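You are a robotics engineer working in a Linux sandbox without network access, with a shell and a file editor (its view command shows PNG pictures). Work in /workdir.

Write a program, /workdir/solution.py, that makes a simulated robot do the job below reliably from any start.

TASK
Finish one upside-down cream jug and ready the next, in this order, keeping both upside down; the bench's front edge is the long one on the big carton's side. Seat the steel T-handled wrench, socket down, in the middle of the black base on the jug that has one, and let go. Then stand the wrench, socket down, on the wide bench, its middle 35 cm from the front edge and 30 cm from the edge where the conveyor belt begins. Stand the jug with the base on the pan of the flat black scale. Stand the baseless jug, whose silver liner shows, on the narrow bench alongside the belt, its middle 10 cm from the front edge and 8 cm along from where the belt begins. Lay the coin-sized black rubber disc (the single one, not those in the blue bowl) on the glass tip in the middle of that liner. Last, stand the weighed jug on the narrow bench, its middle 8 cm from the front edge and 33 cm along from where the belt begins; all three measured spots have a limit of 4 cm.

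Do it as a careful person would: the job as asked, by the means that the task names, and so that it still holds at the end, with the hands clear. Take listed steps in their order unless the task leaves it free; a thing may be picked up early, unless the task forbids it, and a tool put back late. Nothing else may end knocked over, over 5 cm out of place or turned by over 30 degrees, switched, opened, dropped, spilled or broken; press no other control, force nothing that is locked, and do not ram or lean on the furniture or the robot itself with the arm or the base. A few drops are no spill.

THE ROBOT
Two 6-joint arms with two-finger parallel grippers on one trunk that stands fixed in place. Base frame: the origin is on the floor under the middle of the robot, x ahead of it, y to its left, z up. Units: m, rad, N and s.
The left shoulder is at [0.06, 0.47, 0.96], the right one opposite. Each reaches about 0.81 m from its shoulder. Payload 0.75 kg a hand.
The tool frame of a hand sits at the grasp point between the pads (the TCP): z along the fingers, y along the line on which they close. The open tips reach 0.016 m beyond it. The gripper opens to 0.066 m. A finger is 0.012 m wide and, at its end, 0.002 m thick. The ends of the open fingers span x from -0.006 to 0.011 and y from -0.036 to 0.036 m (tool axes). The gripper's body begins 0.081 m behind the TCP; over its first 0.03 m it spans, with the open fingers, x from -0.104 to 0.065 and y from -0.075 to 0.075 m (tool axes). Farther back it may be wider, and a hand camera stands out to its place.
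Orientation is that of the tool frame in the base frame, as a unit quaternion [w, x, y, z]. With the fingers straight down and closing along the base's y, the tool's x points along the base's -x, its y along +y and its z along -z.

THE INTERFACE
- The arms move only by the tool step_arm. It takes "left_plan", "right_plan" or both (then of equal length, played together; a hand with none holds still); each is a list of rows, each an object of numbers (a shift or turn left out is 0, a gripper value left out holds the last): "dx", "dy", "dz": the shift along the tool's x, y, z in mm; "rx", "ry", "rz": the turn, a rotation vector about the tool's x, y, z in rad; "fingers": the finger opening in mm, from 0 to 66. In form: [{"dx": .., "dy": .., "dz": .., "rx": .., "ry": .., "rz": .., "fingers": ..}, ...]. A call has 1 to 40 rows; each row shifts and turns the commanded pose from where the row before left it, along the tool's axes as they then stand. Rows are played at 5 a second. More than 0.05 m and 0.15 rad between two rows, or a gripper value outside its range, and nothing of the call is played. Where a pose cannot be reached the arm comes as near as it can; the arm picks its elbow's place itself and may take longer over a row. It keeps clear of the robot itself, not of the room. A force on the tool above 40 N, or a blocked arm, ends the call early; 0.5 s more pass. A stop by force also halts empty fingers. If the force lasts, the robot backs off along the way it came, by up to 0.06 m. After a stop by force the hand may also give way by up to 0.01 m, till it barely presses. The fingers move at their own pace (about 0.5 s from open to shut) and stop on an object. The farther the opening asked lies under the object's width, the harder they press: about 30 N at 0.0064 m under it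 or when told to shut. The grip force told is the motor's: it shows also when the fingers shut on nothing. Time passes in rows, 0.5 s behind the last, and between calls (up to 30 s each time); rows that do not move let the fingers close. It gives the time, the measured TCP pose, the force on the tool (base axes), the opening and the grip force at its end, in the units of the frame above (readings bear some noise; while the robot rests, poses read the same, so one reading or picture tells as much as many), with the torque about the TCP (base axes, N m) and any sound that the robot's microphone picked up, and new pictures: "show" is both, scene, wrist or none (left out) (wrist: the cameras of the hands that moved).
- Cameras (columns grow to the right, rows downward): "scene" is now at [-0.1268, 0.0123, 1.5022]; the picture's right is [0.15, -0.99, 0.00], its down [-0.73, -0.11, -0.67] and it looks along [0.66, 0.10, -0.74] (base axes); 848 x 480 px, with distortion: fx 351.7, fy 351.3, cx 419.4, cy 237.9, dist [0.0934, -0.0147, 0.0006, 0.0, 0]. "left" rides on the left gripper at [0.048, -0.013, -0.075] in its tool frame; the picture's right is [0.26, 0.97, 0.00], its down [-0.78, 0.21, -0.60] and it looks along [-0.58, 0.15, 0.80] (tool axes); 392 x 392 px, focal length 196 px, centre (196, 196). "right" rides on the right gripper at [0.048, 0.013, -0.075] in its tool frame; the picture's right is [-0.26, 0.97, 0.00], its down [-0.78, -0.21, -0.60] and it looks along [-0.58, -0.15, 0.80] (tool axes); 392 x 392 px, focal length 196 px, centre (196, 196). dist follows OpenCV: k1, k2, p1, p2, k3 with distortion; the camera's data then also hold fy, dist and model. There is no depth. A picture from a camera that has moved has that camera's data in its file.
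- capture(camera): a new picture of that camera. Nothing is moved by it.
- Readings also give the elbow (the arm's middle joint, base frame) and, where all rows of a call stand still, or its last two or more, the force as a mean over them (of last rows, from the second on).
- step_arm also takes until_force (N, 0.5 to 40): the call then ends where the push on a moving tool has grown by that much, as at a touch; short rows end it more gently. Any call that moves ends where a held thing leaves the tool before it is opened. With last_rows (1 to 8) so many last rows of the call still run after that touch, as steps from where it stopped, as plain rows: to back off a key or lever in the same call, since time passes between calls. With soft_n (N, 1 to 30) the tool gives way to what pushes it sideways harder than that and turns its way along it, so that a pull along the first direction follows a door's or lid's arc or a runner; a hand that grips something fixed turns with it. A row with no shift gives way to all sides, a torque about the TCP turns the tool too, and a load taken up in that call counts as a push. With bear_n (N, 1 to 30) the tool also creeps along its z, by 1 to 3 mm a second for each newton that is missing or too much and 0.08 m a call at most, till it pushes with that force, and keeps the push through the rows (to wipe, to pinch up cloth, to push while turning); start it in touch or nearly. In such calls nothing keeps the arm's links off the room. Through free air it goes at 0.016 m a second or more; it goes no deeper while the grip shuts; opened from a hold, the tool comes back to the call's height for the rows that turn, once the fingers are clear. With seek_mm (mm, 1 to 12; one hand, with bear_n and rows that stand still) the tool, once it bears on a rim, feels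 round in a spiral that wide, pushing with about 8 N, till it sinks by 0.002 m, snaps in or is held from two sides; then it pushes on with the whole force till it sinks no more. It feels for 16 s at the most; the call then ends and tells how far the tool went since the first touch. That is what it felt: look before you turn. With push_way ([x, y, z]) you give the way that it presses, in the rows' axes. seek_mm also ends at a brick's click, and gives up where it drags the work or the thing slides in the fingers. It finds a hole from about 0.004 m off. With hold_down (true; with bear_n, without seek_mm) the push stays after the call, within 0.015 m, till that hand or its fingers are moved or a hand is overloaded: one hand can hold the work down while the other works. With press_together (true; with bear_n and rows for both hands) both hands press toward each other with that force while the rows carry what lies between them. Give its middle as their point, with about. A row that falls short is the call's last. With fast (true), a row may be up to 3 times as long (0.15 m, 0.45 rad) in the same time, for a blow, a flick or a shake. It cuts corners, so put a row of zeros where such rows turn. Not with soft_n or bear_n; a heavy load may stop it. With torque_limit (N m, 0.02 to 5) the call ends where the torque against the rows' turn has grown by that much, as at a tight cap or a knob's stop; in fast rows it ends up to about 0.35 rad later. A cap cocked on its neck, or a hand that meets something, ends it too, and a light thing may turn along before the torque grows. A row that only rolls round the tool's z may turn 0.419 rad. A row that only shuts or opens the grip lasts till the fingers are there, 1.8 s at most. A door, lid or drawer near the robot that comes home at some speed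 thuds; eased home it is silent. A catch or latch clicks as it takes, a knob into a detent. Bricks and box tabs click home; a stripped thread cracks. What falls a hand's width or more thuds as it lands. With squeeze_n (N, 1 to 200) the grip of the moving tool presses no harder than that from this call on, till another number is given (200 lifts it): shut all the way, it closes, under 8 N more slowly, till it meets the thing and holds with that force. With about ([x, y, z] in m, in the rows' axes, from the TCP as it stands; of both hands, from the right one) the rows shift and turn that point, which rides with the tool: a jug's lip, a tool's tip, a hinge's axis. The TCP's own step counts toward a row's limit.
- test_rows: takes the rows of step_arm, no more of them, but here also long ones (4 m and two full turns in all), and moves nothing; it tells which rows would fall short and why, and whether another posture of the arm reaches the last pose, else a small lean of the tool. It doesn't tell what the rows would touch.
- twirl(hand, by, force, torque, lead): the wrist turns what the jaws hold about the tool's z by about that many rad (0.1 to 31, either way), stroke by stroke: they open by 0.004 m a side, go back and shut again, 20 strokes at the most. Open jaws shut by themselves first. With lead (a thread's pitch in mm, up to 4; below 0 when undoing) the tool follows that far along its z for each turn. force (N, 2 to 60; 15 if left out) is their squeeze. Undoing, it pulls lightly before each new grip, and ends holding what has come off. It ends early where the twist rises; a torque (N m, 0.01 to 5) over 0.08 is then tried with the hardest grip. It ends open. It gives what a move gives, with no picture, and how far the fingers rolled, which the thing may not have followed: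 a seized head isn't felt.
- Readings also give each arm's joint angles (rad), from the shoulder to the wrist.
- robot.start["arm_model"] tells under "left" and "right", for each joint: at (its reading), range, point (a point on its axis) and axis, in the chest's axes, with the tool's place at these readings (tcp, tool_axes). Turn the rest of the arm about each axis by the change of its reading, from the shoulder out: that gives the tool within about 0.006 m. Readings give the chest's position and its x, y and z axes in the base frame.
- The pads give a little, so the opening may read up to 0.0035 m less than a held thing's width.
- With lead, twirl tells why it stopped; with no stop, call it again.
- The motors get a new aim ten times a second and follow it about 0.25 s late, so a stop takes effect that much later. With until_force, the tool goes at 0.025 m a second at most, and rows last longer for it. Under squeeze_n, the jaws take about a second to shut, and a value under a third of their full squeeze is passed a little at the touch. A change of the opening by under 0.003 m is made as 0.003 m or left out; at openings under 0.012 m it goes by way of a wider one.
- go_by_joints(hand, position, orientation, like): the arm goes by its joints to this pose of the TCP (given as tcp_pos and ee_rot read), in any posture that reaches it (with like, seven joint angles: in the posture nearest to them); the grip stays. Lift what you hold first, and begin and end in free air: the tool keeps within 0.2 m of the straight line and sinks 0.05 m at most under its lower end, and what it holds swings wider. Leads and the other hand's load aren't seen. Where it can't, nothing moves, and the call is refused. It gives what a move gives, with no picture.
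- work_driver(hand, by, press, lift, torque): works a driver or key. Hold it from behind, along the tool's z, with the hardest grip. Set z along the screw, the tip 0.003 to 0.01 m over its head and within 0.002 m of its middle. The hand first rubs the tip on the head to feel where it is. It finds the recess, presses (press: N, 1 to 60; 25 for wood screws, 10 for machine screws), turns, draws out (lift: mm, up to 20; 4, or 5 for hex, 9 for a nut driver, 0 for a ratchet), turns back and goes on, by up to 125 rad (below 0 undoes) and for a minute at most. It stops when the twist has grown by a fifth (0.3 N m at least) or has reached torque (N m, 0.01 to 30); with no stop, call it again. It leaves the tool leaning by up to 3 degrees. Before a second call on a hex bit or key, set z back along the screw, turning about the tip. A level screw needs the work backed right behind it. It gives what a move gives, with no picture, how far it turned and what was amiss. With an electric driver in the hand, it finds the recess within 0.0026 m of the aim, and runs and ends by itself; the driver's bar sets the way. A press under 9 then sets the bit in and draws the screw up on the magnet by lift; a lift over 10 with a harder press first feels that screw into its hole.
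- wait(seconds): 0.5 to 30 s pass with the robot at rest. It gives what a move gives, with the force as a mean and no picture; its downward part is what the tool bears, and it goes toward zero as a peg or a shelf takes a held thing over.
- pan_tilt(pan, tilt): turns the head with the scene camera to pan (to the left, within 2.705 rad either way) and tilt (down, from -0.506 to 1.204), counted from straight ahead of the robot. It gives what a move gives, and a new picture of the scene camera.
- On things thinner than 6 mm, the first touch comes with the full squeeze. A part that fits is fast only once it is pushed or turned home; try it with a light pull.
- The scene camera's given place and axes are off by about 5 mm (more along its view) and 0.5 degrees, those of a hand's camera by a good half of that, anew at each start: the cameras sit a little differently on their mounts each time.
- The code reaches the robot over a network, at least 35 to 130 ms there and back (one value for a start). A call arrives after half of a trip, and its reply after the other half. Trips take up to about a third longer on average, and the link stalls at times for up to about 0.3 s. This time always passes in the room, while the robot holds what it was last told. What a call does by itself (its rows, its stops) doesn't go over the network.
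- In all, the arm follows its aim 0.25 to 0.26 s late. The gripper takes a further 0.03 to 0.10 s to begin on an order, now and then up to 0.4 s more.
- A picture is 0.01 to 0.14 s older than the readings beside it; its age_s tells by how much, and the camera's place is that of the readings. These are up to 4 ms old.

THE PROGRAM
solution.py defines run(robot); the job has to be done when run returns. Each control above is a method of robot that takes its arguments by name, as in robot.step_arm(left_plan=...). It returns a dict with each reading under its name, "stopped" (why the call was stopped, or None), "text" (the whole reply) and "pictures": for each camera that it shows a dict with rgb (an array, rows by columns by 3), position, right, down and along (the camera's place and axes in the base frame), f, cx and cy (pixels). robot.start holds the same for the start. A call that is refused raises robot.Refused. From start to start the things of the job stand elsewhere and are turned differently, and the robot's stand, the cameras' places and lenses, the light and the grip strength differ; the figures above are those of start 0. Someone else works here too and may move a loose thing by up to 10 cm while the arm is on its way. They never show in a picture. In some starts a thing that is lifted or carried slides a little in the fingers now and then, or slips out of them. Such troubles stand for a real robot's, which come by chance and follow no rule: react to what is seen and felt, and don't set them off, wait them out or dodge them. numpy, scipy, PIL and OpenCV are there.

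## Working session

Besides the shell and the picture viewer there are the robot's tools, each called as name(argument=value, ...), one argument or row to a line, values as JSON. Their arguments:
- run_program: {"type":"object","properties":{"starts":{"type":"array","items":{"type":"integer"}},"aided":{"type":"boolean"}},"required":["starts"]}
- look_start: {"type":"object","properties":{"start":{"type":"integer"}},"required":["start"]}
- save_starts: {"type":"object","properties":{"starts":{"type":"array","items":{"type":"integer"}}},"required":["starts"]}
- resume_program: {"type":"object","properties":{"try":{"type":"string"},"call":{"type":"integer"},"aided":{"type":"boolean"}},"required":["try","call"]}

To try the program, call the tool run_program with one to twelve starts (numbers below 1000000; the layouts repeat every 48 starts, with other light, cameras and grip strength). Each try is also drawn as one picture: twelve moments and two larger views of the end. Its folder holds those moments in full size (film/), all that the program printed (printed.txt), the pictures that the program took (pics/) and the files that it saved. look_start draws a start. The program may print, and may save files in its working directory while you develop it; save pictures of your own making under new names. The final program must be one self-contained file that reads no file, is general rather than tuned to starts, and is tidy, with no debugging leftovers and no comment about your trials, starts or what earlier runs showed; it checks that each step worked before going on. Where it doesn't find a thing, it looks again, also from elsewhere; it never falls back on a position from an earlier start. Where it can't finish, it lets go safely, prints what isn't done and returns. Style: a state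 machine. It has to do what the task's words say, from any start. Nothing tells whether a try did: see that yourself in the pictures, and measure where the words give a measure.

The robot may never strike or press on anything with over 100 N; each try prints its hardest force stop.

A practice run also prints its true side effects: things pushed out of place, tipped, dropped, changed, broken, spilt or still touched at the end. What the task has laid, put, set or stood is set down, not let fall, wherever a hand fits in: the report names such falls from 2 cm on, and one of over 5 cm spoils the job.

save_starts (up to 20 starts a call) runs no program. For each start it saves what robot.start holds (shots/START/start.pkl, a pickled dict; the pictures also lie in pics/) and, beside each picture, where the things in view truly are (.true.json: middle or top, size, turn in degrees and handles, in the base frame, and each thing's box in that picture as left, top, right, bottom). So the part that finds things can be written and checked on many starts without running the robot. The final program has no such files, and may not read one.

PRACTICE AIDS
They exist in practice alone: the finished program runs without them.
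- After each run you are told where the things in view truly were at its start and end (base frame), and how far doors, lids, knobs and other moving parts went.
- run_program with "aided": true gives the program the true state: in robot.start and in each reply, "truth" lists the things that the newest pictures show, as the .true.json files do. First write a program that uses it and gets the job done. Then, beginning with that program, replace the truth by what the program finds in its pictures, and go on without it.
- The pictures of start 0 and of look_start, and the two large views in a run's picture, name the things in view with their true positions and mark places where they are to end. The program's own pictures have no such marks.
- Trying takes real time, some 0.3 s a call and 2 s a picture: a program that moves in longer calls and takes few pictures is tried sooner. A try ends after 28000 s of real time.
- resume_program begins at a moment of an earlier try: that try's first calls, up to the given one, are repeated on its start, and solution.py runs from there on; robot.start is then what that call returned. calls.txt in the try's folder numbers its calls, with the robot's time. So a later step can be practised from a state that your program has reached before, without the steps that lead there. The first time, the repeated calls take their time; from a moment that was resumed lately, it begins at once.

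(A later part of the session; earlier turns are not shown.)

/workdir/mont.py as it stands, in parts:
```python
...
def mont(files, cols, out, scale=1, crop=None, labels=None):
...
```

View /workdir/view/a.png

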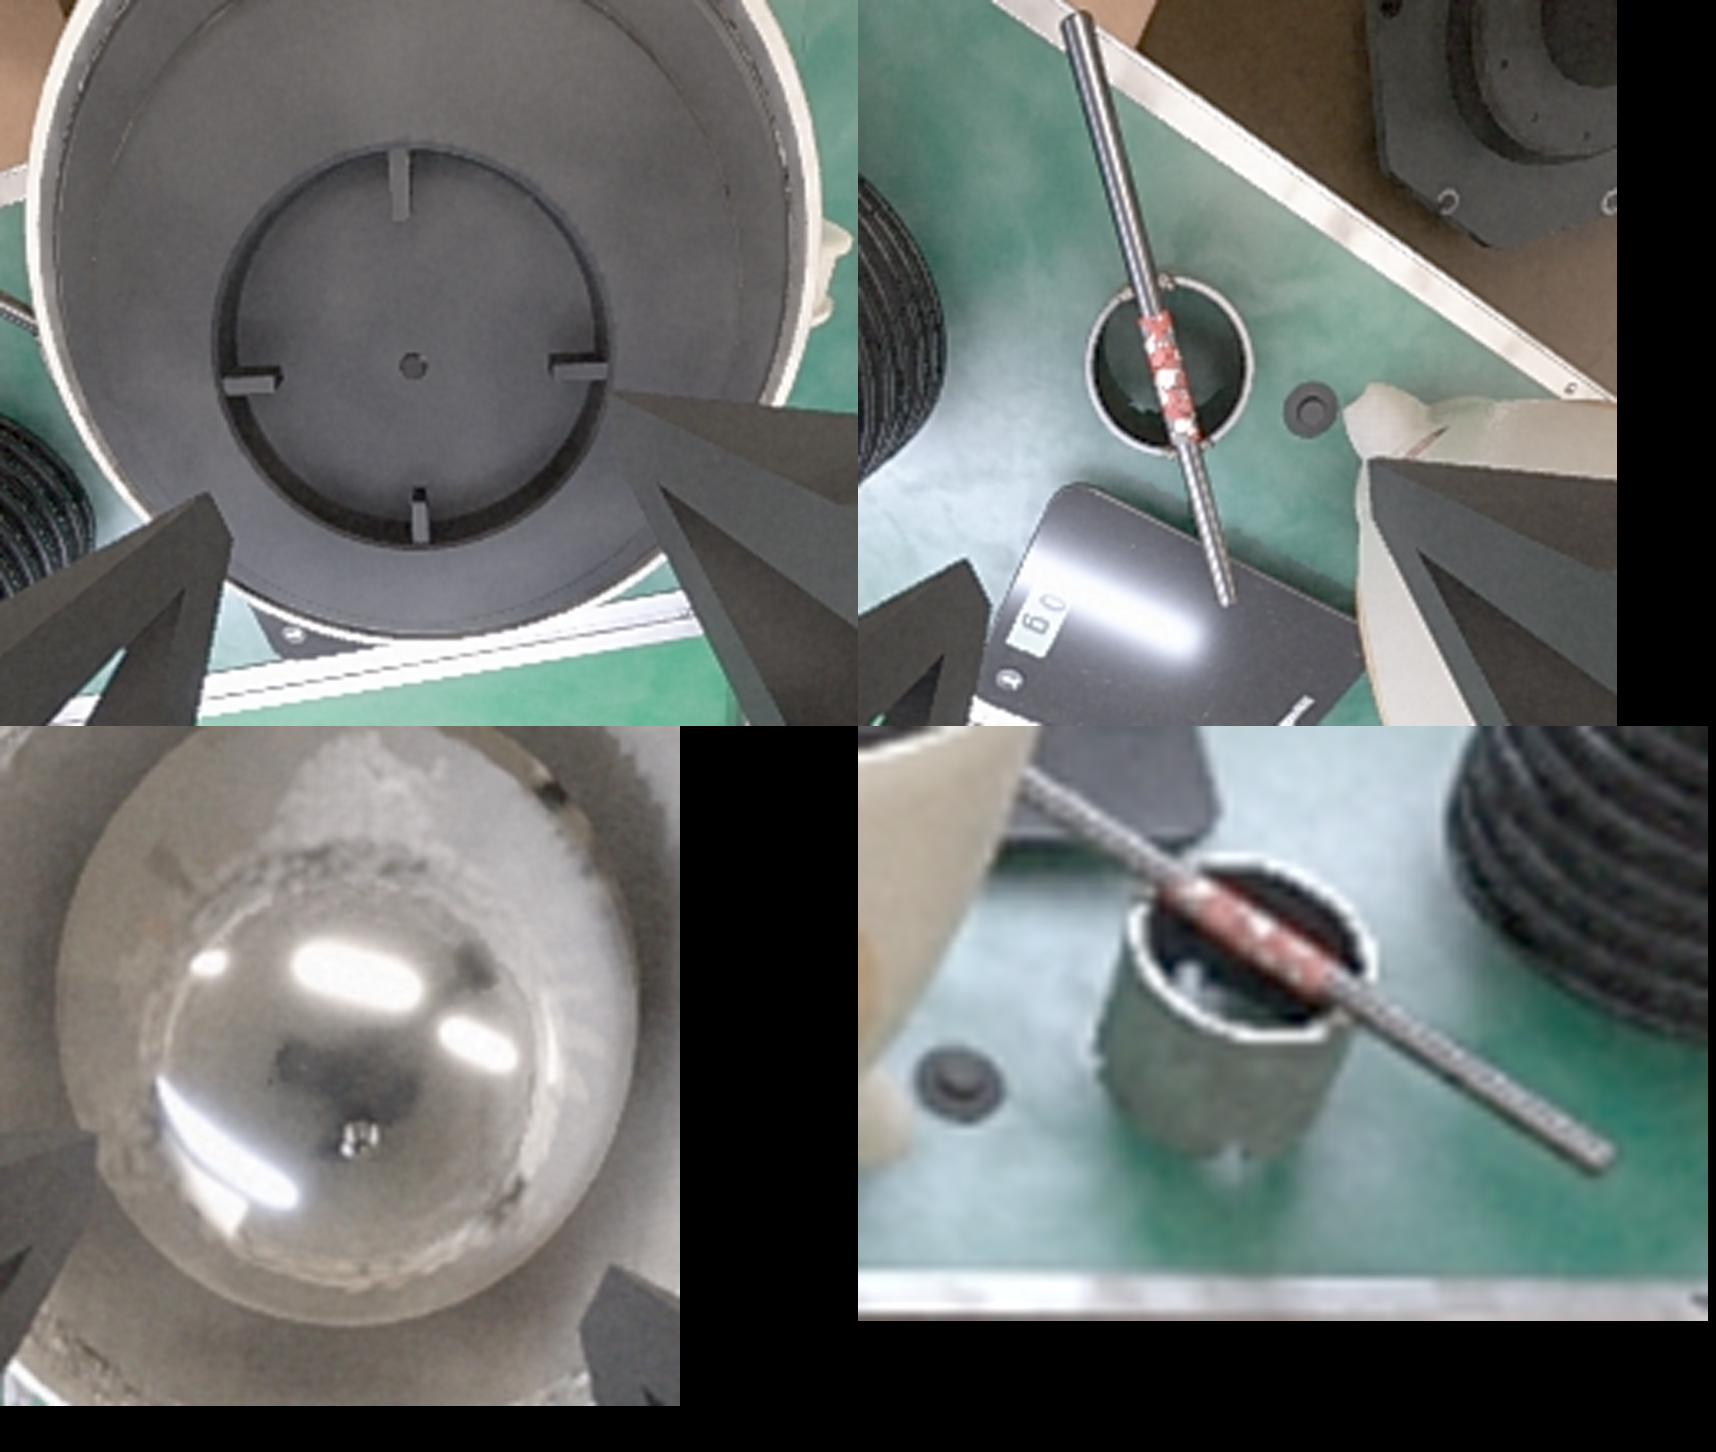

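```bash
mkdir -p /workdir/dev; cd /workdir; cat > dev/viz.py <<'E'
import numpy as np, cv2, pickle, json
def proj(c,P):
    P=np.atleast_2d(P)-np.asarray(c['position'])
    z=P@np.asarray(c['along']); x=P@np.asarray(c['right'])/z; y=P@np.asarray(c['down'])/z
    if 'dist' in c:
        k1,k2,p1,p2,k3=c['dist']; r2=x*x+y*y; g=1+k1*r2+k2*r2*r2+k3*r2**3
        x,y=x*g+2*p1*x*y+p2*(r2+2*x*x), y*g+p1*(r2+2*y*y)+2*p2*x*y
    uv=np.c_[c['f']*x+c['cx'],c.get('fy',c['f'])*y+c['cy']]
    uv[z<0.01]=np.nan
    return uv
def circ(c,r,z,n=60):
    a=np.linspace(0,2*np.pi,n); return np.c_[c[0]+r*np.cos(a),c[1]+r*np.sin(a),np.full(n,z)]
def draw(im,c,P,s,col=(0,0,255),off=0.0):
    uv=(proj(c,P)+off+0.5)*s-0.5
    for a,b in zip(uv[:-1],uv[1:]):
        if np.all(np.isfinite(a)) and np.all(np.isfinite(b)) and np.abs(np.r_[a,b]).max()<2e4:
            cv2.line(im,tuple(np.int32(a*8)),tuple(np.int32(b*8)),col,1,cv2.LINE_AA,3)
def up(c,s,g=1.0):
    im=c['rgb'][...,::-1]
    if g!=1: im=np.uint8(255*(im/255.)**g)
    return cv2.resize(im,None,fx=s,fy=s,interpolation=cv2.INTER_CUBIC)
def seg(a,b,n=30): return np.linspace(np.array(a,float),np.array(b,float),n)
E
python3 -c "
import sys; sys.path.insert(0,'dev')
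from viz import *; from mont import mont
L=pickle.load(open('runs/004_start0/log.pkl','rb'))
ims=[]
for k,cam in [(6,'right'),(7,'right'),(9,'right'),(10,'right'),(12,'right'),(16,'left')]:
    c=L[k][1]['pictures'][cam]; s=1.5; im=up(c,s,0.8)
    for P in [circ((.428,-.122),.0775,.962),circ((.428,-.122),.036,.974),circ((.489,.152),.0775,.962),circ((.438,-.288),.035,.78),circ((.43,-.21),.0145,.724),seg((.35,-1,.72),(.35,1,.72)),seg((.35,.05,.72),(1.2,.05,.72)),seg([0.385, -0.339, 0.786],[0.491, -0.237, 0.786]),circ((.489,.152),.003,.943)]:
        draw(im,c,P,s)
    ims.append(im)
mont(ims,3,'view/a.png')
"
```

```text
(no output)
```

View /workdir/view/a.png

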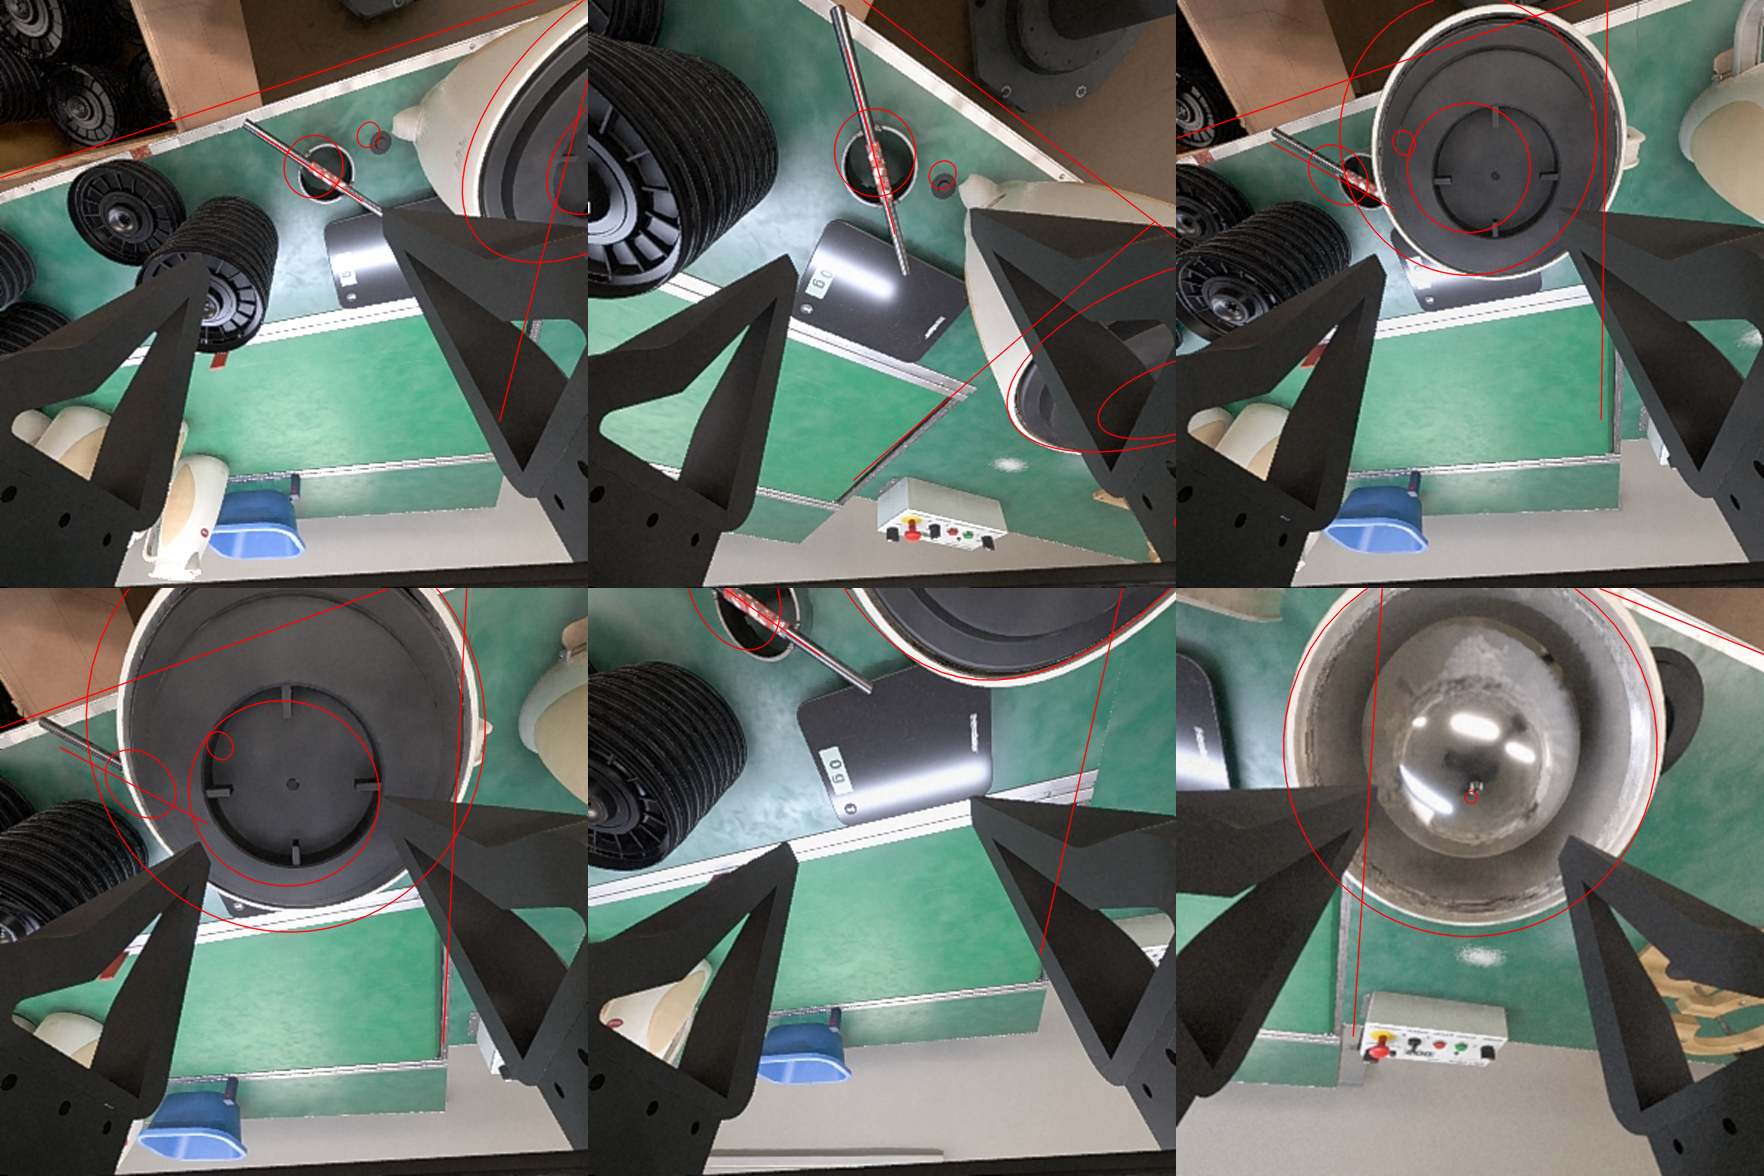

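```bash
cd /workdir; df -h . | tail -1; cat > dev/base.py <<'E'
import numpy as np
import cv2
from scipy.spatial.transform import Rotation

UP = np.array([0.0, 0.0, 1.0])
SHOULDER = {"left": np.array([0.06, 0.47, 0.96]), "right": np.array([0.06, -0.47, 0.96])}
UPPER_ARM, UPPER_BEND, FOREARM, HAND = 0.30585, 0.196, 0.3, 0.1997
LIMITS = np.array([[-3.054, 3.054], [-1.815, 1.221], [0.035, 3.106], [-3.054, 3.054], [-1.832, 2.199], [-3.054, 3.054]])
MIRROR = {"left": np.array([-1, 1, 1, -1, 1, -1.0]), "right": np.ones(6)}


def unit(v):
    v = np.asarray(v, float)
    return v / np.linalg.norm(v, axis=-1, keepdims=True)


def wrap(a, period=2 * np.pi):
    return (a + period / 2) % period - period / 2


def turn(vec):
    return cv2.Rodrigues(np.asarray(vec, float))[0]


def turn_of(R):
    return Rotation.from_matrix(R).as_rotvec()


def rot_y(a):
    return turn([0, a, 0])


def rot_z(a):
    return turn([0, 0, a])


def heading(a):
    return np.array([np.cos(a), np.sin(a), 0.0])


def from_quat(q):
    return Rotation.from_quat([q[1], q[2], q[3], q[0]]).as_matrix()


def tool_axes(yaw, lean=0.0):
    """Fingers down, leaning forward toward the heading yaw, closing across it; the camera is behind."""
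    return rot_z(yaw) @ rot_y(np.pi - lean)


def forward(hand, q):
    a, s, e, r1, p, r2 = q * MIRROR[hand]
    Ra = rot_z(a)
    elbow = SHOULDER[hand] + UPPER_ARM * (Ra @ rot_y(s + UPPER_BEND))[:, 2]
    Rf = Ra @ rot_y(s + e)
    wrist = elbow + FOREARM * Rf[:, 2]
    R = Rf @ rot_z(r1) @ rot_y(p) @ rot_z(r2)
    return wrist + HAND * R[:, 2], R, elbow, wrist


def inverse(hand, p, R, near=None):
    """Elbow-up joint angles for a tool pose, or None beyond reach; near picks the wrist's posture."""
    w = p - HAND * R[:, 2] - SHOULDER[hand]
    d = np.linalg.norm(w)
    if not 0.12 < d < UPPER_ARM + FOREARM - 0.002:
        return None
    a, slope = np.arctan2(w[1], w[0]), np.arctan2(np.hypot(w[0], w[1]), w[2])
    s = slope - np.arccos((UPPER_ARM**2 + d * d - FOREARM**2) / (2 * UPPER_ARM * d)) - UPPER_BEND
    f = slope + np.arccos((FOREARM**2 + d * d - UPPER_ARM**2) / (2 * FOREARM * d))
    M = (rot_z(a) @ rot_y(f)).T @ R
    r1, bend, r2 = np.arctan2(M[1, 2], M[0, 2]), np.arccos(np.clip(M[2, 2], -1, 1)), np.arctan2(M[2, 1], -M[2, 0])
    ways = [np.array([a, s, f - s, r1, bend, r2]) * MIRROR[hand],
            np.array([a, s, f - s, wrap(r1 + np.pi), -bend, wrap(r2 + np.pi)]) * MIRROR[hand]]
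    if near is None:
        return min(ways, key=lambda q: abs(q[3]))
    for q in ways:
        q[[3, 5]] = near[[3, 5]] + wrap(q[[3, 5]] - near[[3, 5]])
    return min(ways, key=lambda q: np.abs(q - near)[3:].sum())


def joint_margin(q):
    return -1.0 if q is None else min((q - LIMITS[:, 0]).min(), (LIMITS[:, 1] - q).min())
E
cat > dev/rec.py <<'E'
import pickle, cv2, numpy as np, time, copy
def pack(r):
    r=dict(r); r.pop('text',None) if len(r.get('text',''))>3000 else None
    P={}
    for k,c in r.get('pictures',{}).items():
        c=dict(c); c['rgb']=cv2.imencode('.png',c['rgb'],[cv2.IMWRITE_PNG_COMPRESSION,1])[1]; P[k]=c
    r['pictures']=P
    return r
def unpack(r):
    for c in r.get('pictures',{}).values():
        if c['rgb'].ndim<3: c['rgb']=cv2.imdecode(c['rgb'],cv2.IMREAD_COLOR)
    return r
class Rec:
    def __init__(s,robot):
        s.robot=robot; s.start=robot.start; s.Refused=robot.Refused; s.f=open('log.pkl','wb'); s.n=0
        s.last=robot.start; s.truth=robot.start.get('truth')
        pickle.dump(('start',{},pack(robot.start)),s.f)
    def __getattr__(s,name):
        def call(**kw):
            r=getattr(s.robot,name)(**kw); s.n+=1; s.last=r
            if 'truth' in r: s.truth=r['truth']
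            pickle.dump((name,kw,pack(r)),s.f); s.f.flush()
            return r
        return call
    def note(s,tag,**kw):
        pickle.dump(('note',dict(tag=tag,**kw),{}),s.f); s.f.flush()
def load(path,notes=False):
    import os
    if os.path.isdir(path): path+='/log.pkl'
    out=[]
    with open(path,'rb') as f:
        while True:
            try: n,k,r=pickle.load(f)
            except EOFError: break
            if n=='note' and not notes: continue
            out.append((n,k,unpack(r)))
    return out
def thing(truth,name,near=None):
    T=[t for t in truth if t['name']==name]
    if near is not None: T.sort(key=lambda t:np.linalg.norm(np.array(t.get('centre',t.get('top')))[:len(near)]-near))
    return T[0] if T else None
E
cat > dev/mv.py <<'E'
# simple experiment mover
from base import *
from rec import *
class Mv:
    def __init__(s,robot):
        s.r=Rec(robot); s.now=robot.start
        s.cmd={h:s.pose(h) for h in ('left','right')}
    def pose(s,h): return np.array(s.now[h+'_tcp_pos']),from_quat(s.now[h+'_ee_rot'])
    def q(s,h): return np.delete(s.now[h+'_joint angles'],2)
    def rows(s,h,p,R,speed,spin,hold):
        p0,R0=s.cmd[h]; rv=turn_of(R0.T@R)
        n=int(min(40-hold,max(1,np.ceil(1.5*np.linalg.norm(p-p0)/speed*5),np.ceil(1.5*np.linalg.norm(rv)/spin*5))))
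        t=np.linspace(0,1,n+1); t=t*t*(3-2*t); out=[]
        q=s.q(h)
        for a,b in zip(t[:-1],t[1:]):
            d=(R0@turn(rv*a)).T@(p-p0)*(b-a)*1000; w=rv*(b-a)
            out.append(dict(zip(['dx','dy','dz','rx','ry','rz'],map(float,np.r_[d,w]))))
            q=inverse(h,p0+(p-p0)*b,R0@turn(rv*b),q)
            if joint_margin(q)<0: raise RuntimeError(f'unreachable {h} {p} {q}')
        return out+[{} for _ in range(hold)]
    def go(s,h,p=None,R=None,speed=0.2,spin=0.7,fingers=None,hold=0,quiet=False,**kw):
        p=s.cmd[h][0] if p is None else np.array(p,float); R=s.cmd[h][1] if R is None else R
        rows=s.rows(h,p,R,speed,spin,hold)
        if fingers is not None: rows[0]['fingers']=fingers
        for r in rows:
            if not r: r['dx']=0.0
        s.now=s.r.step_arm(**{h+'_plan':rows},**kw); s.cmd[h]=(p,R)
        pm,Rm=s.pose(h)
        if not quiet: print(s.r.n,h[0],np.round(p,3),'e',np.round((pm-p)*1000,1),np.round(np.degrees(turn_of(Rm@R.T)),1),'F',s.now[h+'_wrist_force'],'w',s.now[h+'_gripper_width'],s.now[h+'_grip_force'],s.now['stopped'] or '')
        if s.now['stopped']: s.cmd[h]=(pm,Rm)
        return s.now
    def by(s,h,d,**kw): return s.go(h,s.cmd[h][0]+np.array(d),**kw)
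    def park(s):
        s.go('left',[0.28,0.47,1.15],tool_axes(0),quiet=True); s.go('right',[0.28,-0.55,1.15],tool_axes(0),quiet=True)
        s.now=s.r.pan_tilt(pan=0,tilt=0.8)
E
python3 -c "
import sys; sys.path.insert(0,'dev')
from base import *; import pickle
L=pickle.load(open('runs/004_start0/log.pkl','rb'))
for _,r in L[::3]:
  for h in ('left','right'):
    q=np.delete(r[h+'_joint angles'],2); p,R,e,w=forward(h,q)
    print(np.round((p-r[h+'_tcp_pos'])*1000,1),np.round(np.degrees(turn_of(R@from_quat(r[h+'_ee_rot']).T)),2),np.round(inverse(h,p,R,q)-q,4))
"
cat > solution.py <<'E'
import sys; sys.path.insert(0,'/workdir/dev')
from mv import *
def run(robot):
    m=Mv(robot); m.park(); h='right'
    c=np.array(thing(m.r.truth,'jug base',np.array([.4,-.12,.96]))['centre']); c[2]=1.045
    m.go(h,c+[0,0,0.03],tool_axes(0.7,0.1),show='wrist')
    m.go(h,c,show='wrist',speed=0.05)
    m.r.wait(seconds=2); m.r.capture(camera=h)
    for ax in (heading(0.7+np.pi/2),heading(0.7),UP):
        for d in [4,4,4,4,4,-4,-4,-4,-4,-4,-4,-4,-4,4,4,4]:
            m.by(h,ax*d/1000,show='wrist')
    for k in range(3):
        for d in [3,3,-3,-3,-3,-3,3,3]:
            m.go(h,R=m.cmd[h][1]@turn(np.eye(3)[k]*np.radians(d)),show='wrist')
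E
```

```text
/dev/vda        252G  1.5G   80G   2% /
[-0.1  0.1  0.2] [ 0.1   0.01 -0.06] [ 0. -0.  0.  0. -0.  0.]
[-0.4  0.3  0.5] [ 0.08 -0.04  0.02] [ 0. -0.  0.  0.  0.  0.]
[-0.  -0.1  0.4] [-0.02 -0.11 -0.09] [-0.  0. -0.  0.  0.  0.]
[-0.3  0.2  0.1] [-0.    0.07  0.14] [-0. -0.  0.  0.  0.  0.]
[-0.2 -0.1 -0. ] [-0.02  0.06 -0.04] [-0. -0.  0.  0.  0.  0.]
[-0.   0.5  0.1] [0.02 0.09 0.16] [-0. -0.  0.  0. -0.  0.]
[ 0.4 -0.  -0.1] [-0.02  0.06 -0.04] [-0. -0.  0.  0.  0.  0.]
[ 0.3 -0.1  0.2] [ 0.03 -0.03  0.06] [ 0.  0. -0.  0. -0.  0.]
[-0.2 -0.   0.1] [-0.02  0.06 -0.04] [-0.  0.  0.  0.  0.  0.]
[ 0.4 -0.3  0.3] [-0.06 -0.09  0.05] [ 0. -0.  0.  0.  0.  0.]Traceback (most recent call last):
  File "<string>", line 8, in <module>
    print(np.round((p-r[h+'_tcp_pos'])*1000,1),np.round(np.degrees(turn_of(R@from_quat(r[h+'_ee_rot']).T)),2),np.round(inverse(h,p,R,q)-q,4))
                                                                                                                       ~~~~~~~~~~~~~~~~^~
TypeError: unsupported operand type(s) for -: 'NoneType' and 'float'
```

run_program(
  starts=[4,7],
  aided=true,
)

```text
start 4: the program ran to its end; ended at 80 s after 79 calls; force stops 0; side effects: none; picture: runs/005_start4/film.png
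truly, at the start (base frame, m): socket wrench middle [0.388, -0.288, 0.756], turned -136.0 degrees; jug base middle [0.378, -0.122, 0.96], turned 78.0 degrees; based vacuum jug middle [0.383, -0.098, 0.841], turned 78.0 degrees; baseless vacuum jug middle [0.454, 0.11, 0.841], turned 180.0 degrees; rubber tip guard middle [0.38, -0.21, 0.724], turned -90.0 degrees; glass tip of the liner top [0.479, 0.11, 0.943], turned 60.0 degrees; jug base middle [0.459, -0.45, 0.896], turned -52.0 degrees; jug base middle [0.461, -0.45, 0.878], turned 80.0 degrees; jug base middle [0.461, -0.45, 0.86], turned -171.0 degrees; jug base middle [0.46, -0.45, 0.842], turned 35.0 degrees; jug lid middle [0.379, -0.119, 0.729], turned to 0.0 degrees (shut 0.0, open 70.0); jug base middle [0.461, -0.45, 0.824], turned 156.0 degrees; jug base middle [0.46, -0.45, 0.806], turned 62.0 degrees; jug lid middle [0.476, 0.11, 0.729], turned to 0.0 degrees (shut 0.0, open 70.0)
truly, at the end (base frame, m): socket wrench middle [0.388, -0.288, 0.756], turned -136.0 degrees; jug base middle [0.378, -0.122, 0.96], turned 78.0 degrees; end bench top [0.73, 0.8, 0.72], turned -90.0 degrees; based vacuum jug middle [0.383, -0.098, 0.841], turned 78.0 degrees; baseless vacuum jug middle [0.454, 0.11, 0.841], turned 180.0 degrees; rubber tip guard middle [0.38, -0.21, 0.724], turned -90.0 degrees; glass tip of the liner top [0.479, 0.11, 0.943], turned 60.0 degrees; jug lid middle [0.379, -0.119, 0.729], turned to 0.0 degrees (shut 0.0, open 70.0); jug base middle [0.459, -0.45, 0.896], turned -52.0 degrees; kitchen scale middle [0.55, -0.2, 0.729], turned 0.0 degrees; jug base middle [0.461, -0.45, 0.878], turned 80.0 degrees; jug base middle [0.461, -0.45, 0.86], turned -171.0 degrees; jug base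 middle [0.46, -0.45, 0.842], turned 35.0 degrees; jug base middle [0.461, -0.45, 0.824], turned 156.0 degrees; jug base middle [0.46, -0.45, 0.806], turned 62.0 degrees; kitchen scale tare button middle [0.605, -0.286, 0.739], slid to -0.0 (shut 0.0, open 0.002)
truly, parts that move: jug lid turns from 0 (shut) to 70 (open) degrees: 0 at the start, 0 to 0 on the way, 0 at the end; jug lid turns from 0 (shut) to 70 (open) degrees: 0 at the start, 0 to 0 on the way, 0 at the end; jug lid turns from 0 (shut) to 70 (open) degrees: 0 at the start, 0 to 0 on the way, 0 at the end; kitchen scale tare button slides from 0 (shut) to 2 (open) mm: -0 at the start, -0 to -0 on the way, -0 at the end
 -0.2 -4.1] [-0.2  0.4 -0.2] F [-8.8, -9.8, -7.5] w 0.066 0.1 
55 r [ 0.378 -0.122  1.045] e [-0.4 -0.5 -4.2] [-0.2  0.5 -0.2] F [-10.7, -10.3, -8.7] w 0.066 0.0 
56 r [ 0.378 -0.122  1.045] e [ 0.7 -1.5 -1.9] [0.2 0.3 0.2] F [-9.8, -12.0, -8.1] w 0.066 0.0 
57 r [ 0.378 -0.122  1.045] e [-0.3 -1.   2.1] [0.3 0.1 0.1] F [-11.8, -12.7, -5.0] w 0.066 0.1 
58 r [ 0.378 -0.122  1.045] e [0.1 0.6 1.6] [-0.1 -0.2 -0.3] F [1.1, 1.6, 4.3] w 0.066 0.0 
59 r [ 0.378 -0.122  1.045] e [1.2 1.4 0.2] [-0.2 -0.2  0.1] F [6.4, 7.0, 6.0] w 0.066 0.1 
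60 r [ 0.378 -0.122  1.045] e [ 1.2  1.6 -1. ] [-0.4 -0.  -0.2] F [8.0, 8.9, 7.2] w 0.066 0.0 
61 r [ 0.378 -0.122  1.045] e [ 1.4  1.3 -4.5] [-0.6  0.3 -0.1] F [9.8, 10.8, 7.2] w 0.066 0.0 
62 r [ 0.378 -0.122  1.045] e [ 1.7 -0.2 -5.4] [-0.3  0.6 -0.1] F [-2.1, -2.4, -5.3] w 0.066 0.1 
63 r [ 0.378 -0.122  1.045] e [ 1.5 -1.  -4.8] [-0.1  0.6 -0.2] F [-0.3, -1.2, -1.6] w 0.066 0.0 
64 r [ 0.378 -0.122  1.045] e [-0.4 -1.9  2.7] [ 0.5 -0.4 -0.2] F [-13.3, -14.7, -8.1] w 0.066 0.1 
65 r [ 0.378 -0.122  1.045] e [-1.1 -1.3  2.2] [ 0.2 -0.3 -0.2] F [-13.7, -15.8, -8.6] w 0.066 0.1 
66 r [ 0.378 -0.122  1.045] e [  1.9   1.9 -12.7] [-1.2  1.5 -0.2] F [15.9, 19.3, 6.5] w 0.066 0.0 
67 r [ 0.378 -0.122  1.045] e [  3.1   0.3 -12.2] [-1.1  1.2 -0.2] F [16.7, 17.2, 5.7] w 0.066 0.1 
68 r [ 0.378 -0.122  1.045] e [  2.5   1.2 -12.4] [-1.4  1.3 -0.2] F [15.9, 16.3, 4.6] w 0.066 0.0 
69 r [ 0.378 -0.122  1.045] e [  3.2   0.9 -11.9] [-1.1  1.3 -0.1] F [14.7, 15.6, 5.6] w 0.066 0.2 
70 r [ 0.378 -0.122  1.045] e [-0.4 -2.   1.9] [ 0.2 -0.2 -0.1] F [-11.7, -13.0, -7.8] w 0.066 0.0 
71 r [ 0.378 -0.122  1.045] e [-1.  -1.2  2.6] [ 0.4 -0.5 -0.2] F [-14.1, -13.6, -8.3] w 0.066 0.0 
72 r [ 0.378 -0.122  1.045] e [-0.5 -0.7  1.7] [-0.  -0.1  0.5] F [-7.2, -7.0, -2.9] w 0.066 0.0 
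73 r [ 0.378 -0.122  1.045] e [-0.1 -0.5  1.7] [ 0.1 -0.1  0.4] F [-3.1, -3.2, 0.0] w 0.066 0.0 
74 r [ 0.378 -0.122  1.045] e [-0.1 -0.3  1.7] [ 0.2 -0.1 -0.3] F [-6.4, -7.3, -1.6] w 0.066 0.0 
75 r [ 0.378 -0.122  1.045] e [0.3 0.  1.6] [ 0.1 -0.1 -0.3] F [-10.8, -12.2, -6.2] w 0.066 0.1 
76 r [ 0.378 -0.122  1.045] e [ 0.2 -0.3  1.7] [ 0.2 -0.  -0.4] F [-5.4, -7.4, -2.3] w 0.066 0.0 
77 r [ 0.378 -0.122  1.045] e [0.6 0.2 1.8] [ 0.3 -0.2 -0.4] F [1.6, 1.7, 5.4] w 0.066 0.2 
78 r [ 0.378 -0.122  1.045] e [0.7 0.2 1.6] [ 0.2 -0.2  0.2] F [-4.8, -6.7, -2.4] w 0.066 0.0 
79 r [ 0.378 -0.122  1.045] e [ 0.6 -0.1  1.6] [ 0.2 -0.2  0.2] F [-6.9, -8.3, -4.3] w 0.066 0.0

start 7: the program ran to its end; ended at 79 s after 79 calls; force stops 0; side effects: none; picture: runs/005_start7/film.png
truly, at the start (base frame, m): socket wrench middle [0.388, -0.338, 0.756], turned -136.0 degrees; jug base middle [0.378, -0.172, 0.96], turned 78.0 degrees; based vacuum jug middle [0.383, -0.148, 0.841], turned 78.0 degrees; baseless vacuum jug middle [0.445, 0.074, 0.841], turned 180.0 degrees; rubber tip guard middle [0.38, -0.26, 0.724], turned -90.0 degrees; glass tip of the liner top [0.47, 0.074, 0.943], turned 60.0 degrees; jug lid middle [0.379, -0.169, 0.729], turned to 0.0 degrees (shut 0.0, open 70.0); jug base middle [0.459, -0.5, 0.896], turned -52.0 degrees; jug base middle [0.461, -0.5, 0.878], turned 80.0 degrees; jug base middle [0.461, -0.5, 0.86], turned -171.0 degrees; jug lid middle [0.467, 0.074, 0.729], turned to 0.0 degrees (shut 0.0, open 70.0); jug base middle [0.46, -0.5, 0.842], turned 35.0 degrees
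truly, at the end (base frame, m): socket wrench middle [0.388, -0.338, 0.756], turned -136.0 degrees; jug base middle [0.378, -0.172, 0.96], turned 78.0 degrees; end bench top [0.73, 0.75, 0.72], turned -90.0 degrees; based vacuum jug middle [0.383, -0.148, 0.841], turned 78.0 degrees; baseless vacuum jug middle [0.445, 0.074, 0.841], turned 180.0 degrees; rubber tip guard middle [0.38, -0.26, 0.724], turned -90.0 degrees; glass tip of the liner top [0.47, 0.074, 0.943], turned 60.0 degrees; jug lid middle [0.379, -0.169, 0.729], turned to 0.0 degrees (shut 0.0, open 70.0); kitchen scale middle [0.55, -0.25, 0.729], turned 0.0 degrees; jug base middle [0.459, -0.5, 0.896], turned -52.0 degrees; jug base middle [0.461, -0.5, 0.878], turned 80.0 degrees; jug base middle [0.461, -0.5, 0.86], turned -171.0 degrees; jug base middle [0.46, -0.5, 0.842], turned 35.0 degrees; jug base middle [0.461, -0.5, 0.824], turned 156.0 degrees; jug lid middle [0.467, 0.074, 0.729], turned to 0.0 degrees (shut 0.0, open 70.0); kitchen scale tare button middle [0.605, -0.336, 0.739], slid to -0.0 (shut 0.0, open 0.002)
truly, parts that move: jug lid turns from 0 (shut) to 70 (open) degrees: 0 at the start, 0 to 0 on the way, 0 at the end; jug lid turns from 0 (shut) to 70 (open) degrees: 0 at the start, 0 to 0 on the way, 0 at the end; jug lid turns from 0 (shut) to 70 (open) degrees: 0 at the start, 0 to 0 on the way, 0 at the end; kitchen scale tare button slides from 0 (shut) to 2 (open) mm: -0 at the start, -0 to -0 on the way, -0 at the end
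-1.1 -0.9 -1.2] [-0.2  0.2  0.1] F [-9.5, -10.5, -8.4] w 0.066 0.1 
55 r [ 0.378 -0.172  1.045] e [-0.8 -0.6 -1.1] [-0.2  0.2  0.1] F [-10.7, -10.9, -8.1] w 0.066 0.1 
56 r [ 0.378 -0.172  1.045] e [-0.8 -1.  -0.6] [ 0.1  0.4 -0. ] F [-9.8, -11.1, -8.9] w 0.066 0.0 
57 r [ 0.378 -0.172  1.045] e [-1.  -1.8  0.9] [0.3 0.5 0.2] F [-11.2, -12.7, -8.5] w 0.066 0.1 
58 r [ 0.378 -0.172  1.045] e [-1.9 -0.3  1. ] [-0.4 -0.  -0. ] F [-5.9, -4.9, -2.4] w 0.066 0.0 
59 r [ 0.378 -0.172  1.045] e [-1.  -0.3  0.6] [-0.4  0.1  0.2] F [-3.0, -1.0, 0.2] w 0.066 0.1 
60 r [ 0.378 -0.172  1.045] e [-0.6  0.2  0.8] [-0.3  0.  -0.1] F [-0.6, 0.3, 2.2] w 0.066 0.1 
61 r [ 0.378 -0.172  1.045] e [0.2 0.4 1.7] [-0.3  0.   0.1] F [-1.0, 1.0, 2.8] w 0.066 0.0 
62 r [ 0.378 -0.172  1.045] e [ 1.1 -0.8  0.9] [ 0.3  0.3 -0.1] F [4.5, 2.8, 4.3] w 0.066 0.1 
63 r [ 0.378 -0.172  1.045] e [ 0.2 -0.5  0.5] [0.2 0.3 0.2] F [-7.2, -7.6, -5.2] w 0.066 0.1 
64 r [ 0.378 -0.172  1.045] e [-0.7 -1.5  1.7] [ 0.3 -0.3  0.2] F [-12.0, -11.6, -8.6] w 0.066 0.0 
65 r [ 0.378 -0.172  1.045] e [-1.2 -1.5  1.4] [ 0.3 -0.2  0.1] F [-12.9, -12.3, -8.7] w 0.066 0.1 
66 r [ 0.378 -0.172  1.045] e [ 2.3  1.8 -8.4] [-0.8  1.2  0.1] F [15.2, 14.9, 6.1] w 0.066 0.1 
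67 r [ 0.378 -0.172  1.045] e [ 2.8  1.3 -8.1] [-0.9  1.   0.2] F [15.5, 12.9, 6.7] w 0.066 0.1 
68 r [ 0.378 -0.172  1.045] e [ 2.5  1.3 -8.2] [-1.   1.3  0.2] F [14.6, 12.1, 6.2] w 0.066 0.2 
69 r [ 0.378 -0.172  1.045] e [ 1.6  1.5 -7.9] [-0.9  1.1  0.3] F [14.1, 11.2, 5.4] w 0.066 0.2 
70 r [ 0.378 -0.172  1.045] e [-1.9 -1.1  0.4] [ 0.4 -0.1  0.3] F [-11.7, -9.8, -7.4] w 0.066 0.1 
71 r [ 0.378 -0.172  1.045] e [-1.9 -0.9  0.8] [ 0.  -0.1  0.2] F [-12.1, -11.4, -8.3] w 0.066 0.2 
72 r [ 0.378 -0.172  1.045] e [-1.9 -0.6  0.9] [0.  0.1 0.5] F [-7.0, -7.1, -3.3] w 0.066 0.0 
73 r [ 0.378 -0.172  1.045] e [-1.9 -0.5  1. ] [0.1 0.  0.5] F [-7.2, -5.0, -2.9] w 0.066 0.1 
74 r [ 0.378 -0.172  1.045] e [-1.8 -0.5  1. ] [ 0.1  0.1 -0.2] F [-5.1, -6.1, -2.5] w 0.066 0.0 
75 r [ 0.378 -0.172  1.045] e [-1.6 -0.5  1. ] [ 0.1  0.1 -0.1] F [-1.8, -1.9, 1.6] w 0.066 0.0 
76 r [ 0.378 -0.172  1.045] e [-1.6 -0.5  1. ] [ 0.2 -0.  -0.2] F [-6.3, -5.9, -2.2] w 0.066 0.1 
77 r [ 0.378 -0.172  1.045] e [-1.4 -0.5  1.1] [ 0.2  0.  -0.1] F [-6.1, -5.1, -2.3] w 0.066 0.1 
78 r [ 0.378 -0.172  1.045] e [-1.4 -0.5  1. ] [-0.   0.   0.7] F [-6.2, -6.0, -2.1] w 0.066 0.0 
79 r [ 0.378 -0.172  1.045] e [-1.4 -0.4  1.4] [0.1 0.  0.3] F [-11.1, -9.0, -7.4] w 0.066 0.1
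```

```bash
cd /workdir; head -52 runs/005_start4/printed.txt | cut -c1-92
```

```text
4 r [ 0.378 -0.122  1.075] e [ 1.9 -2.4  3.6] [ 0.2 -0.1 -0.5] F [-13.7, -15.5, -11.1] w 0.0
5 r [ 0.378 -0.122  1.045] e [3.7 1.6 0.3] [-0.2  0.2 -0.3] F [6.4, 6.4, 6.3] w 0.066 0.0 
8 r [ 0.375 -0.119  1.045] e [ 3.7  0.1 -0.9] [-0.2  0.3 -0.1] F [6.5, 5.3, 5.8] w 0.066 0.1
9 r [ 0.373 -0.116  1.045] e [ 3.2  0.7 -1.3] [-0.1  0.2 -0.1] F [8.3, 7.2, 6.8] w 0.066 0.0
10 r [ 0.37  -0.113  1.045] e [ 2.4  0.2 -1.5] [-0.1  0.2 -0.2] F [2.4, 2.3, 2.1] w 0.066 0.
11 r [ 0.368 -0.11   1.045] e [ 1.8 -0.  -1.7] [-0.1  0.2 -0.1] F [2.5, 1.5, 1.7] w 0.066 0.
12 r [ 0.365 -0.107  1.045] e [ 1.2 -0.1 -1.6] [-0.1  0.2 -0.1] F [-1.9, -3.7, -2.4] w 0.066
13 r [ 0.368 -0.11   1.045] e [-0.1  1.6 -1.8] [-0.1  0.2 -0.2] F [1.4, 2.4, 2.4] w 0.066 0.
14 r [ 0.37  -0.113  1.045] e [ 0.2  2.4 -1.6] [-0.1  0.2 -0.2] F [2.1, 4.2, 2.2] w 0.066 0.
15 r [ 0.373 -0.116  1.045] e [ 1.5  1.3 -2.9] [-0.2  0.3 -0.3] F [7.9, 9.5, 6.8] w 0.066 0.
16 r [ 0.375 -0.119  1.045] e [ 1.3  1.8 -3.2] [-0.3  0.2 -0.2] F [3.9, 6.2, 3.5] w 0.066 0.
17 r [ 0.378 -0.122  1.045] e [ 2.4  1.3 -3.3] [-0.4  0.3 -0.2] F [8.1, 10.1, 5.1] w 0.066 0
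18 r [ 0.381 -0.125  1.045] e [ 2.1  2.1 -3.5] [-0.4  0.3 -0.3] F [5.9, 7.7, 3.5] w 0.066 0.
19 r [ 0.383 -0.128  1.045] e [ 1.4  1.9 -5.7] [-0.6  0.6 -0.2] F [10.9, 11.0, 7.0] w 0.066 
20 r [ 0.386 -0.131  1.045] e [ 1.3  1.7 -6.7] [-0.8  0.7 -0.2] F [11.8, 13.2, 6.8] w 0.066 
21 r [ 0.383 -0.128  1.045] e [ 3.  -0.4 -7.1] [-0.8  0.7 -0.1] F [2.1, 0.0, -2.7] w 0.066 0
22 r [ 0.381 -0.125  1.045] e [ 2.6 -0.7 -6.7] [-0.6  0.7 -0.2] F [2.0, 0.2, -2.4] w 0.066 0
23 r [ 0.378 -0.122  1.045] e [ 2.6 -1.4 -6.6] [-0.6  0.7 -0.2] F [-1.1, -1.9, -4.6] w 0.066
24 r [ 0.381 -0.119  1.045] e [ 0.8 -2.1 -0.8] [-0.1  0.2 -0.2] F [-10.7, -12.1, -8.3] w 0.0
25 r [ 0.384 -0.117  1.045] e [-0.1 -2.2  2.9] [ 0.2 -0.  -0.2] F [-12.9, -15.3, -9.6] w 0.0
26 r [ 0.387 -0.114  1.045] e [-0.1 -1.9  3. ] [ 0.2 -0.  -0.2] F [-13.1, -15.1, -8.7] w 0.0
27 r [ 0.39  -0.112  1.045] e [-0.5 -1.5  2.1] [ 0.2  0.1 -0.2] F [-14.3, -15.8, -9.1] w 0.0
28 r [ 0.393 -0.109  1.045] e [-1.  -1.6  2.7] [ 0.2 -0.  -0.2] F [-14.7, -16.4, -9.1] w 0.0
29 r [ 0.39  -0.112  1.045] e [ 1.3  0.8 -1.7] [-0.1  0.3 -0.2] F [7.4, 8.4, 6.2] w 0.066 0.
30 r [ 0.387 -0.114  1.045] e [ 2.6  1.6 -8.6] [-0.7  0.8 -0.2] F [12.4, 13.2, 6.2] w 0.066 
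31 r [ 0.384 -0.117  1.045] e [  3.6   1.9 -13.3] [-1.2  1.4 -0.2] F [16.3, 18.8, 6.4] w 0.0
32 r [ 0.381 -0.119  1.045] e [  4.    2.1 -13.7] [-1.2  1.4 -0.2] F [17.7, 17.9, 6.4] w 0.0
33 r [ 0.378 -0.122  1.045] e [  3.9   2.1 -12.4] [-1.2  1.3 -0.2] F [17.1, 18.2, 6.5] w 0.0
34 r [ 0.375 -0.125  1.045] e [  3.5   2.7 -11.5] [-1.2  1.3 -0.1] F [16.3, 17.9, 6.4] w 0.0
35 r [ 0.372 -0.127  1.045] e [  3.1   2.  -11.9] [-1.2  1.3 -0.1] F [16.2, 17.2, 6.7] w 0.0
36 r [ 0.369 -0.13   1.045] e [  2.8   2.  -11.4] [-1.2  1.3 -0.1] F [15.6, 16.3, 5.3] w 0.0
37 r [ 0.372 -0.127  1.045] e [ 1.   0.7 -6.8] [-0.6  0.7 -0.1] F [-5.3, -5.9, -7.8] w 0.066
38 r [ 0.375 -0.125  1.045] e [-0.   0.3  1.1] [ 0.2  0.2 -0. ] F [-11.5, -11.8, -8.5] w 0.0
39 r [ 0.378 -0.122  1.045] e [-1.  -0.4  1.8] [ 0.2  0.1 -0.2] F [-13.1, -13.9, -8.3] w 0.0
40 r [ 0.378 -0.122  1.049] e [-0.9 -0.4  1.4] [ 0.2  0.1 -0.2] F [-13.6, -12.7, -8.7] w 0.0
41 r [ 0.378 -0.122  1.053] e [-0.8 -0.1  1.3] [ 0.2  0.1 -0.2] F [-13.7, -14.2, -8.4] w 0.0
42 r [ 0.378 -0.122  1.057] e [-0.7 -0.4  1.8] [ 0.2 -0.  -0.2] F [-13.9, -13.6, -10.3] w 0.
43 r [ 0.378 -0.122  1.061] e [-0.8 -0.6  1.6] [ 0.2  0.1 -0.2] F [-14.9, -15.0, -9.7] w 0.0
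44 r [ 0.378 -0.122  1.065] e [-0.7 -0.7  2.3] [ 0.2 -0.  -0.2] F [-14.6, -14.4, -10.0] w 0.
45 r [ 0.378 -0.122  1.061] e [-0.1  0.   6.4] [ 0.4 -0.2 -0.2] F [0.9, 0.6, 4.4] w 0.066 0.
46 r [ 0.378 -0.122  1.057] e [-0.3  0.   3.4] [ 0.2  0.1 -0.2] F [3.3, 6.0, 7.0] w 0.066 0.
47 r [ 0.378 -0.122  1.053] e [0.3 0.6 4.8] [ 0.4 -0.1 -0.2] F [3.7, 4.4, 6.8] w 0.066 0.1 
48 r [ 0.378 -0.122  1.049] e [0.4 0.3 1.8] [ 0.1  0.1 -0.2] F [3.9, 6.8, 6.7] w 0.066 0.0 
49 r [ 0.378 -0.122  1.045] e [0.2 0.4 0.2] [-0.1  0.2 -0.2] F [5.7, 7.7, 6.7] w 0.066 0.1 
50 r [ 0.378 -0.122  1.041] e [0.5 0.7 0.9] [-0.1  0.2 -0.2] F [5.3, 6.2, 6.7] w 0.066 0.0 
51 r [ 0.378 -0.122  1.037] e [ 0.7  0.6 -0.1] [-0.1  0.2 -0.2] F [6.4, 7.3, 7.1] w 0.066 0.
52 r [ 0.378 -0.122  1.033] e [ 0.8  0.6 -0.9] [-0.1  0.3 -0.2] F [6.0, 7.4, 6.9] w 0.066 0.
53 r [ 0.378 -0.122  1.037] e [-0.2 -0.4 -4.3] [-0.3  0.6 -0.2] F [-9.5, -9.6, -7.6] w 0.066
54 r [ 0.378 -0.122  1.041] e [ 0.1 -0.2 -4.1] [-0.2  0.4 -0.2] F [-8.8, -9.8, -7.5] w 0.066
55 r [ 0.378 -0.122  1.045] e [-0.4 -0.5 -4.2] [-0.2  0.5 -0.2] F [-10.7, -10.3, -8.7] w 0.0
56 r [ 0.378 -0.122  1.045] e [ 0.7 -1.5 -1.9] [0.2 0.3 0.2] F [-9.8, -12.0, -8.1] w 0.066 0
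57 r [ 0.378 -0.122  1.045] e [-0.3 -1.   2.1] [0.3 0.1 0.1] F [-11.8, -12.7, -5.0] w 0.066 
```

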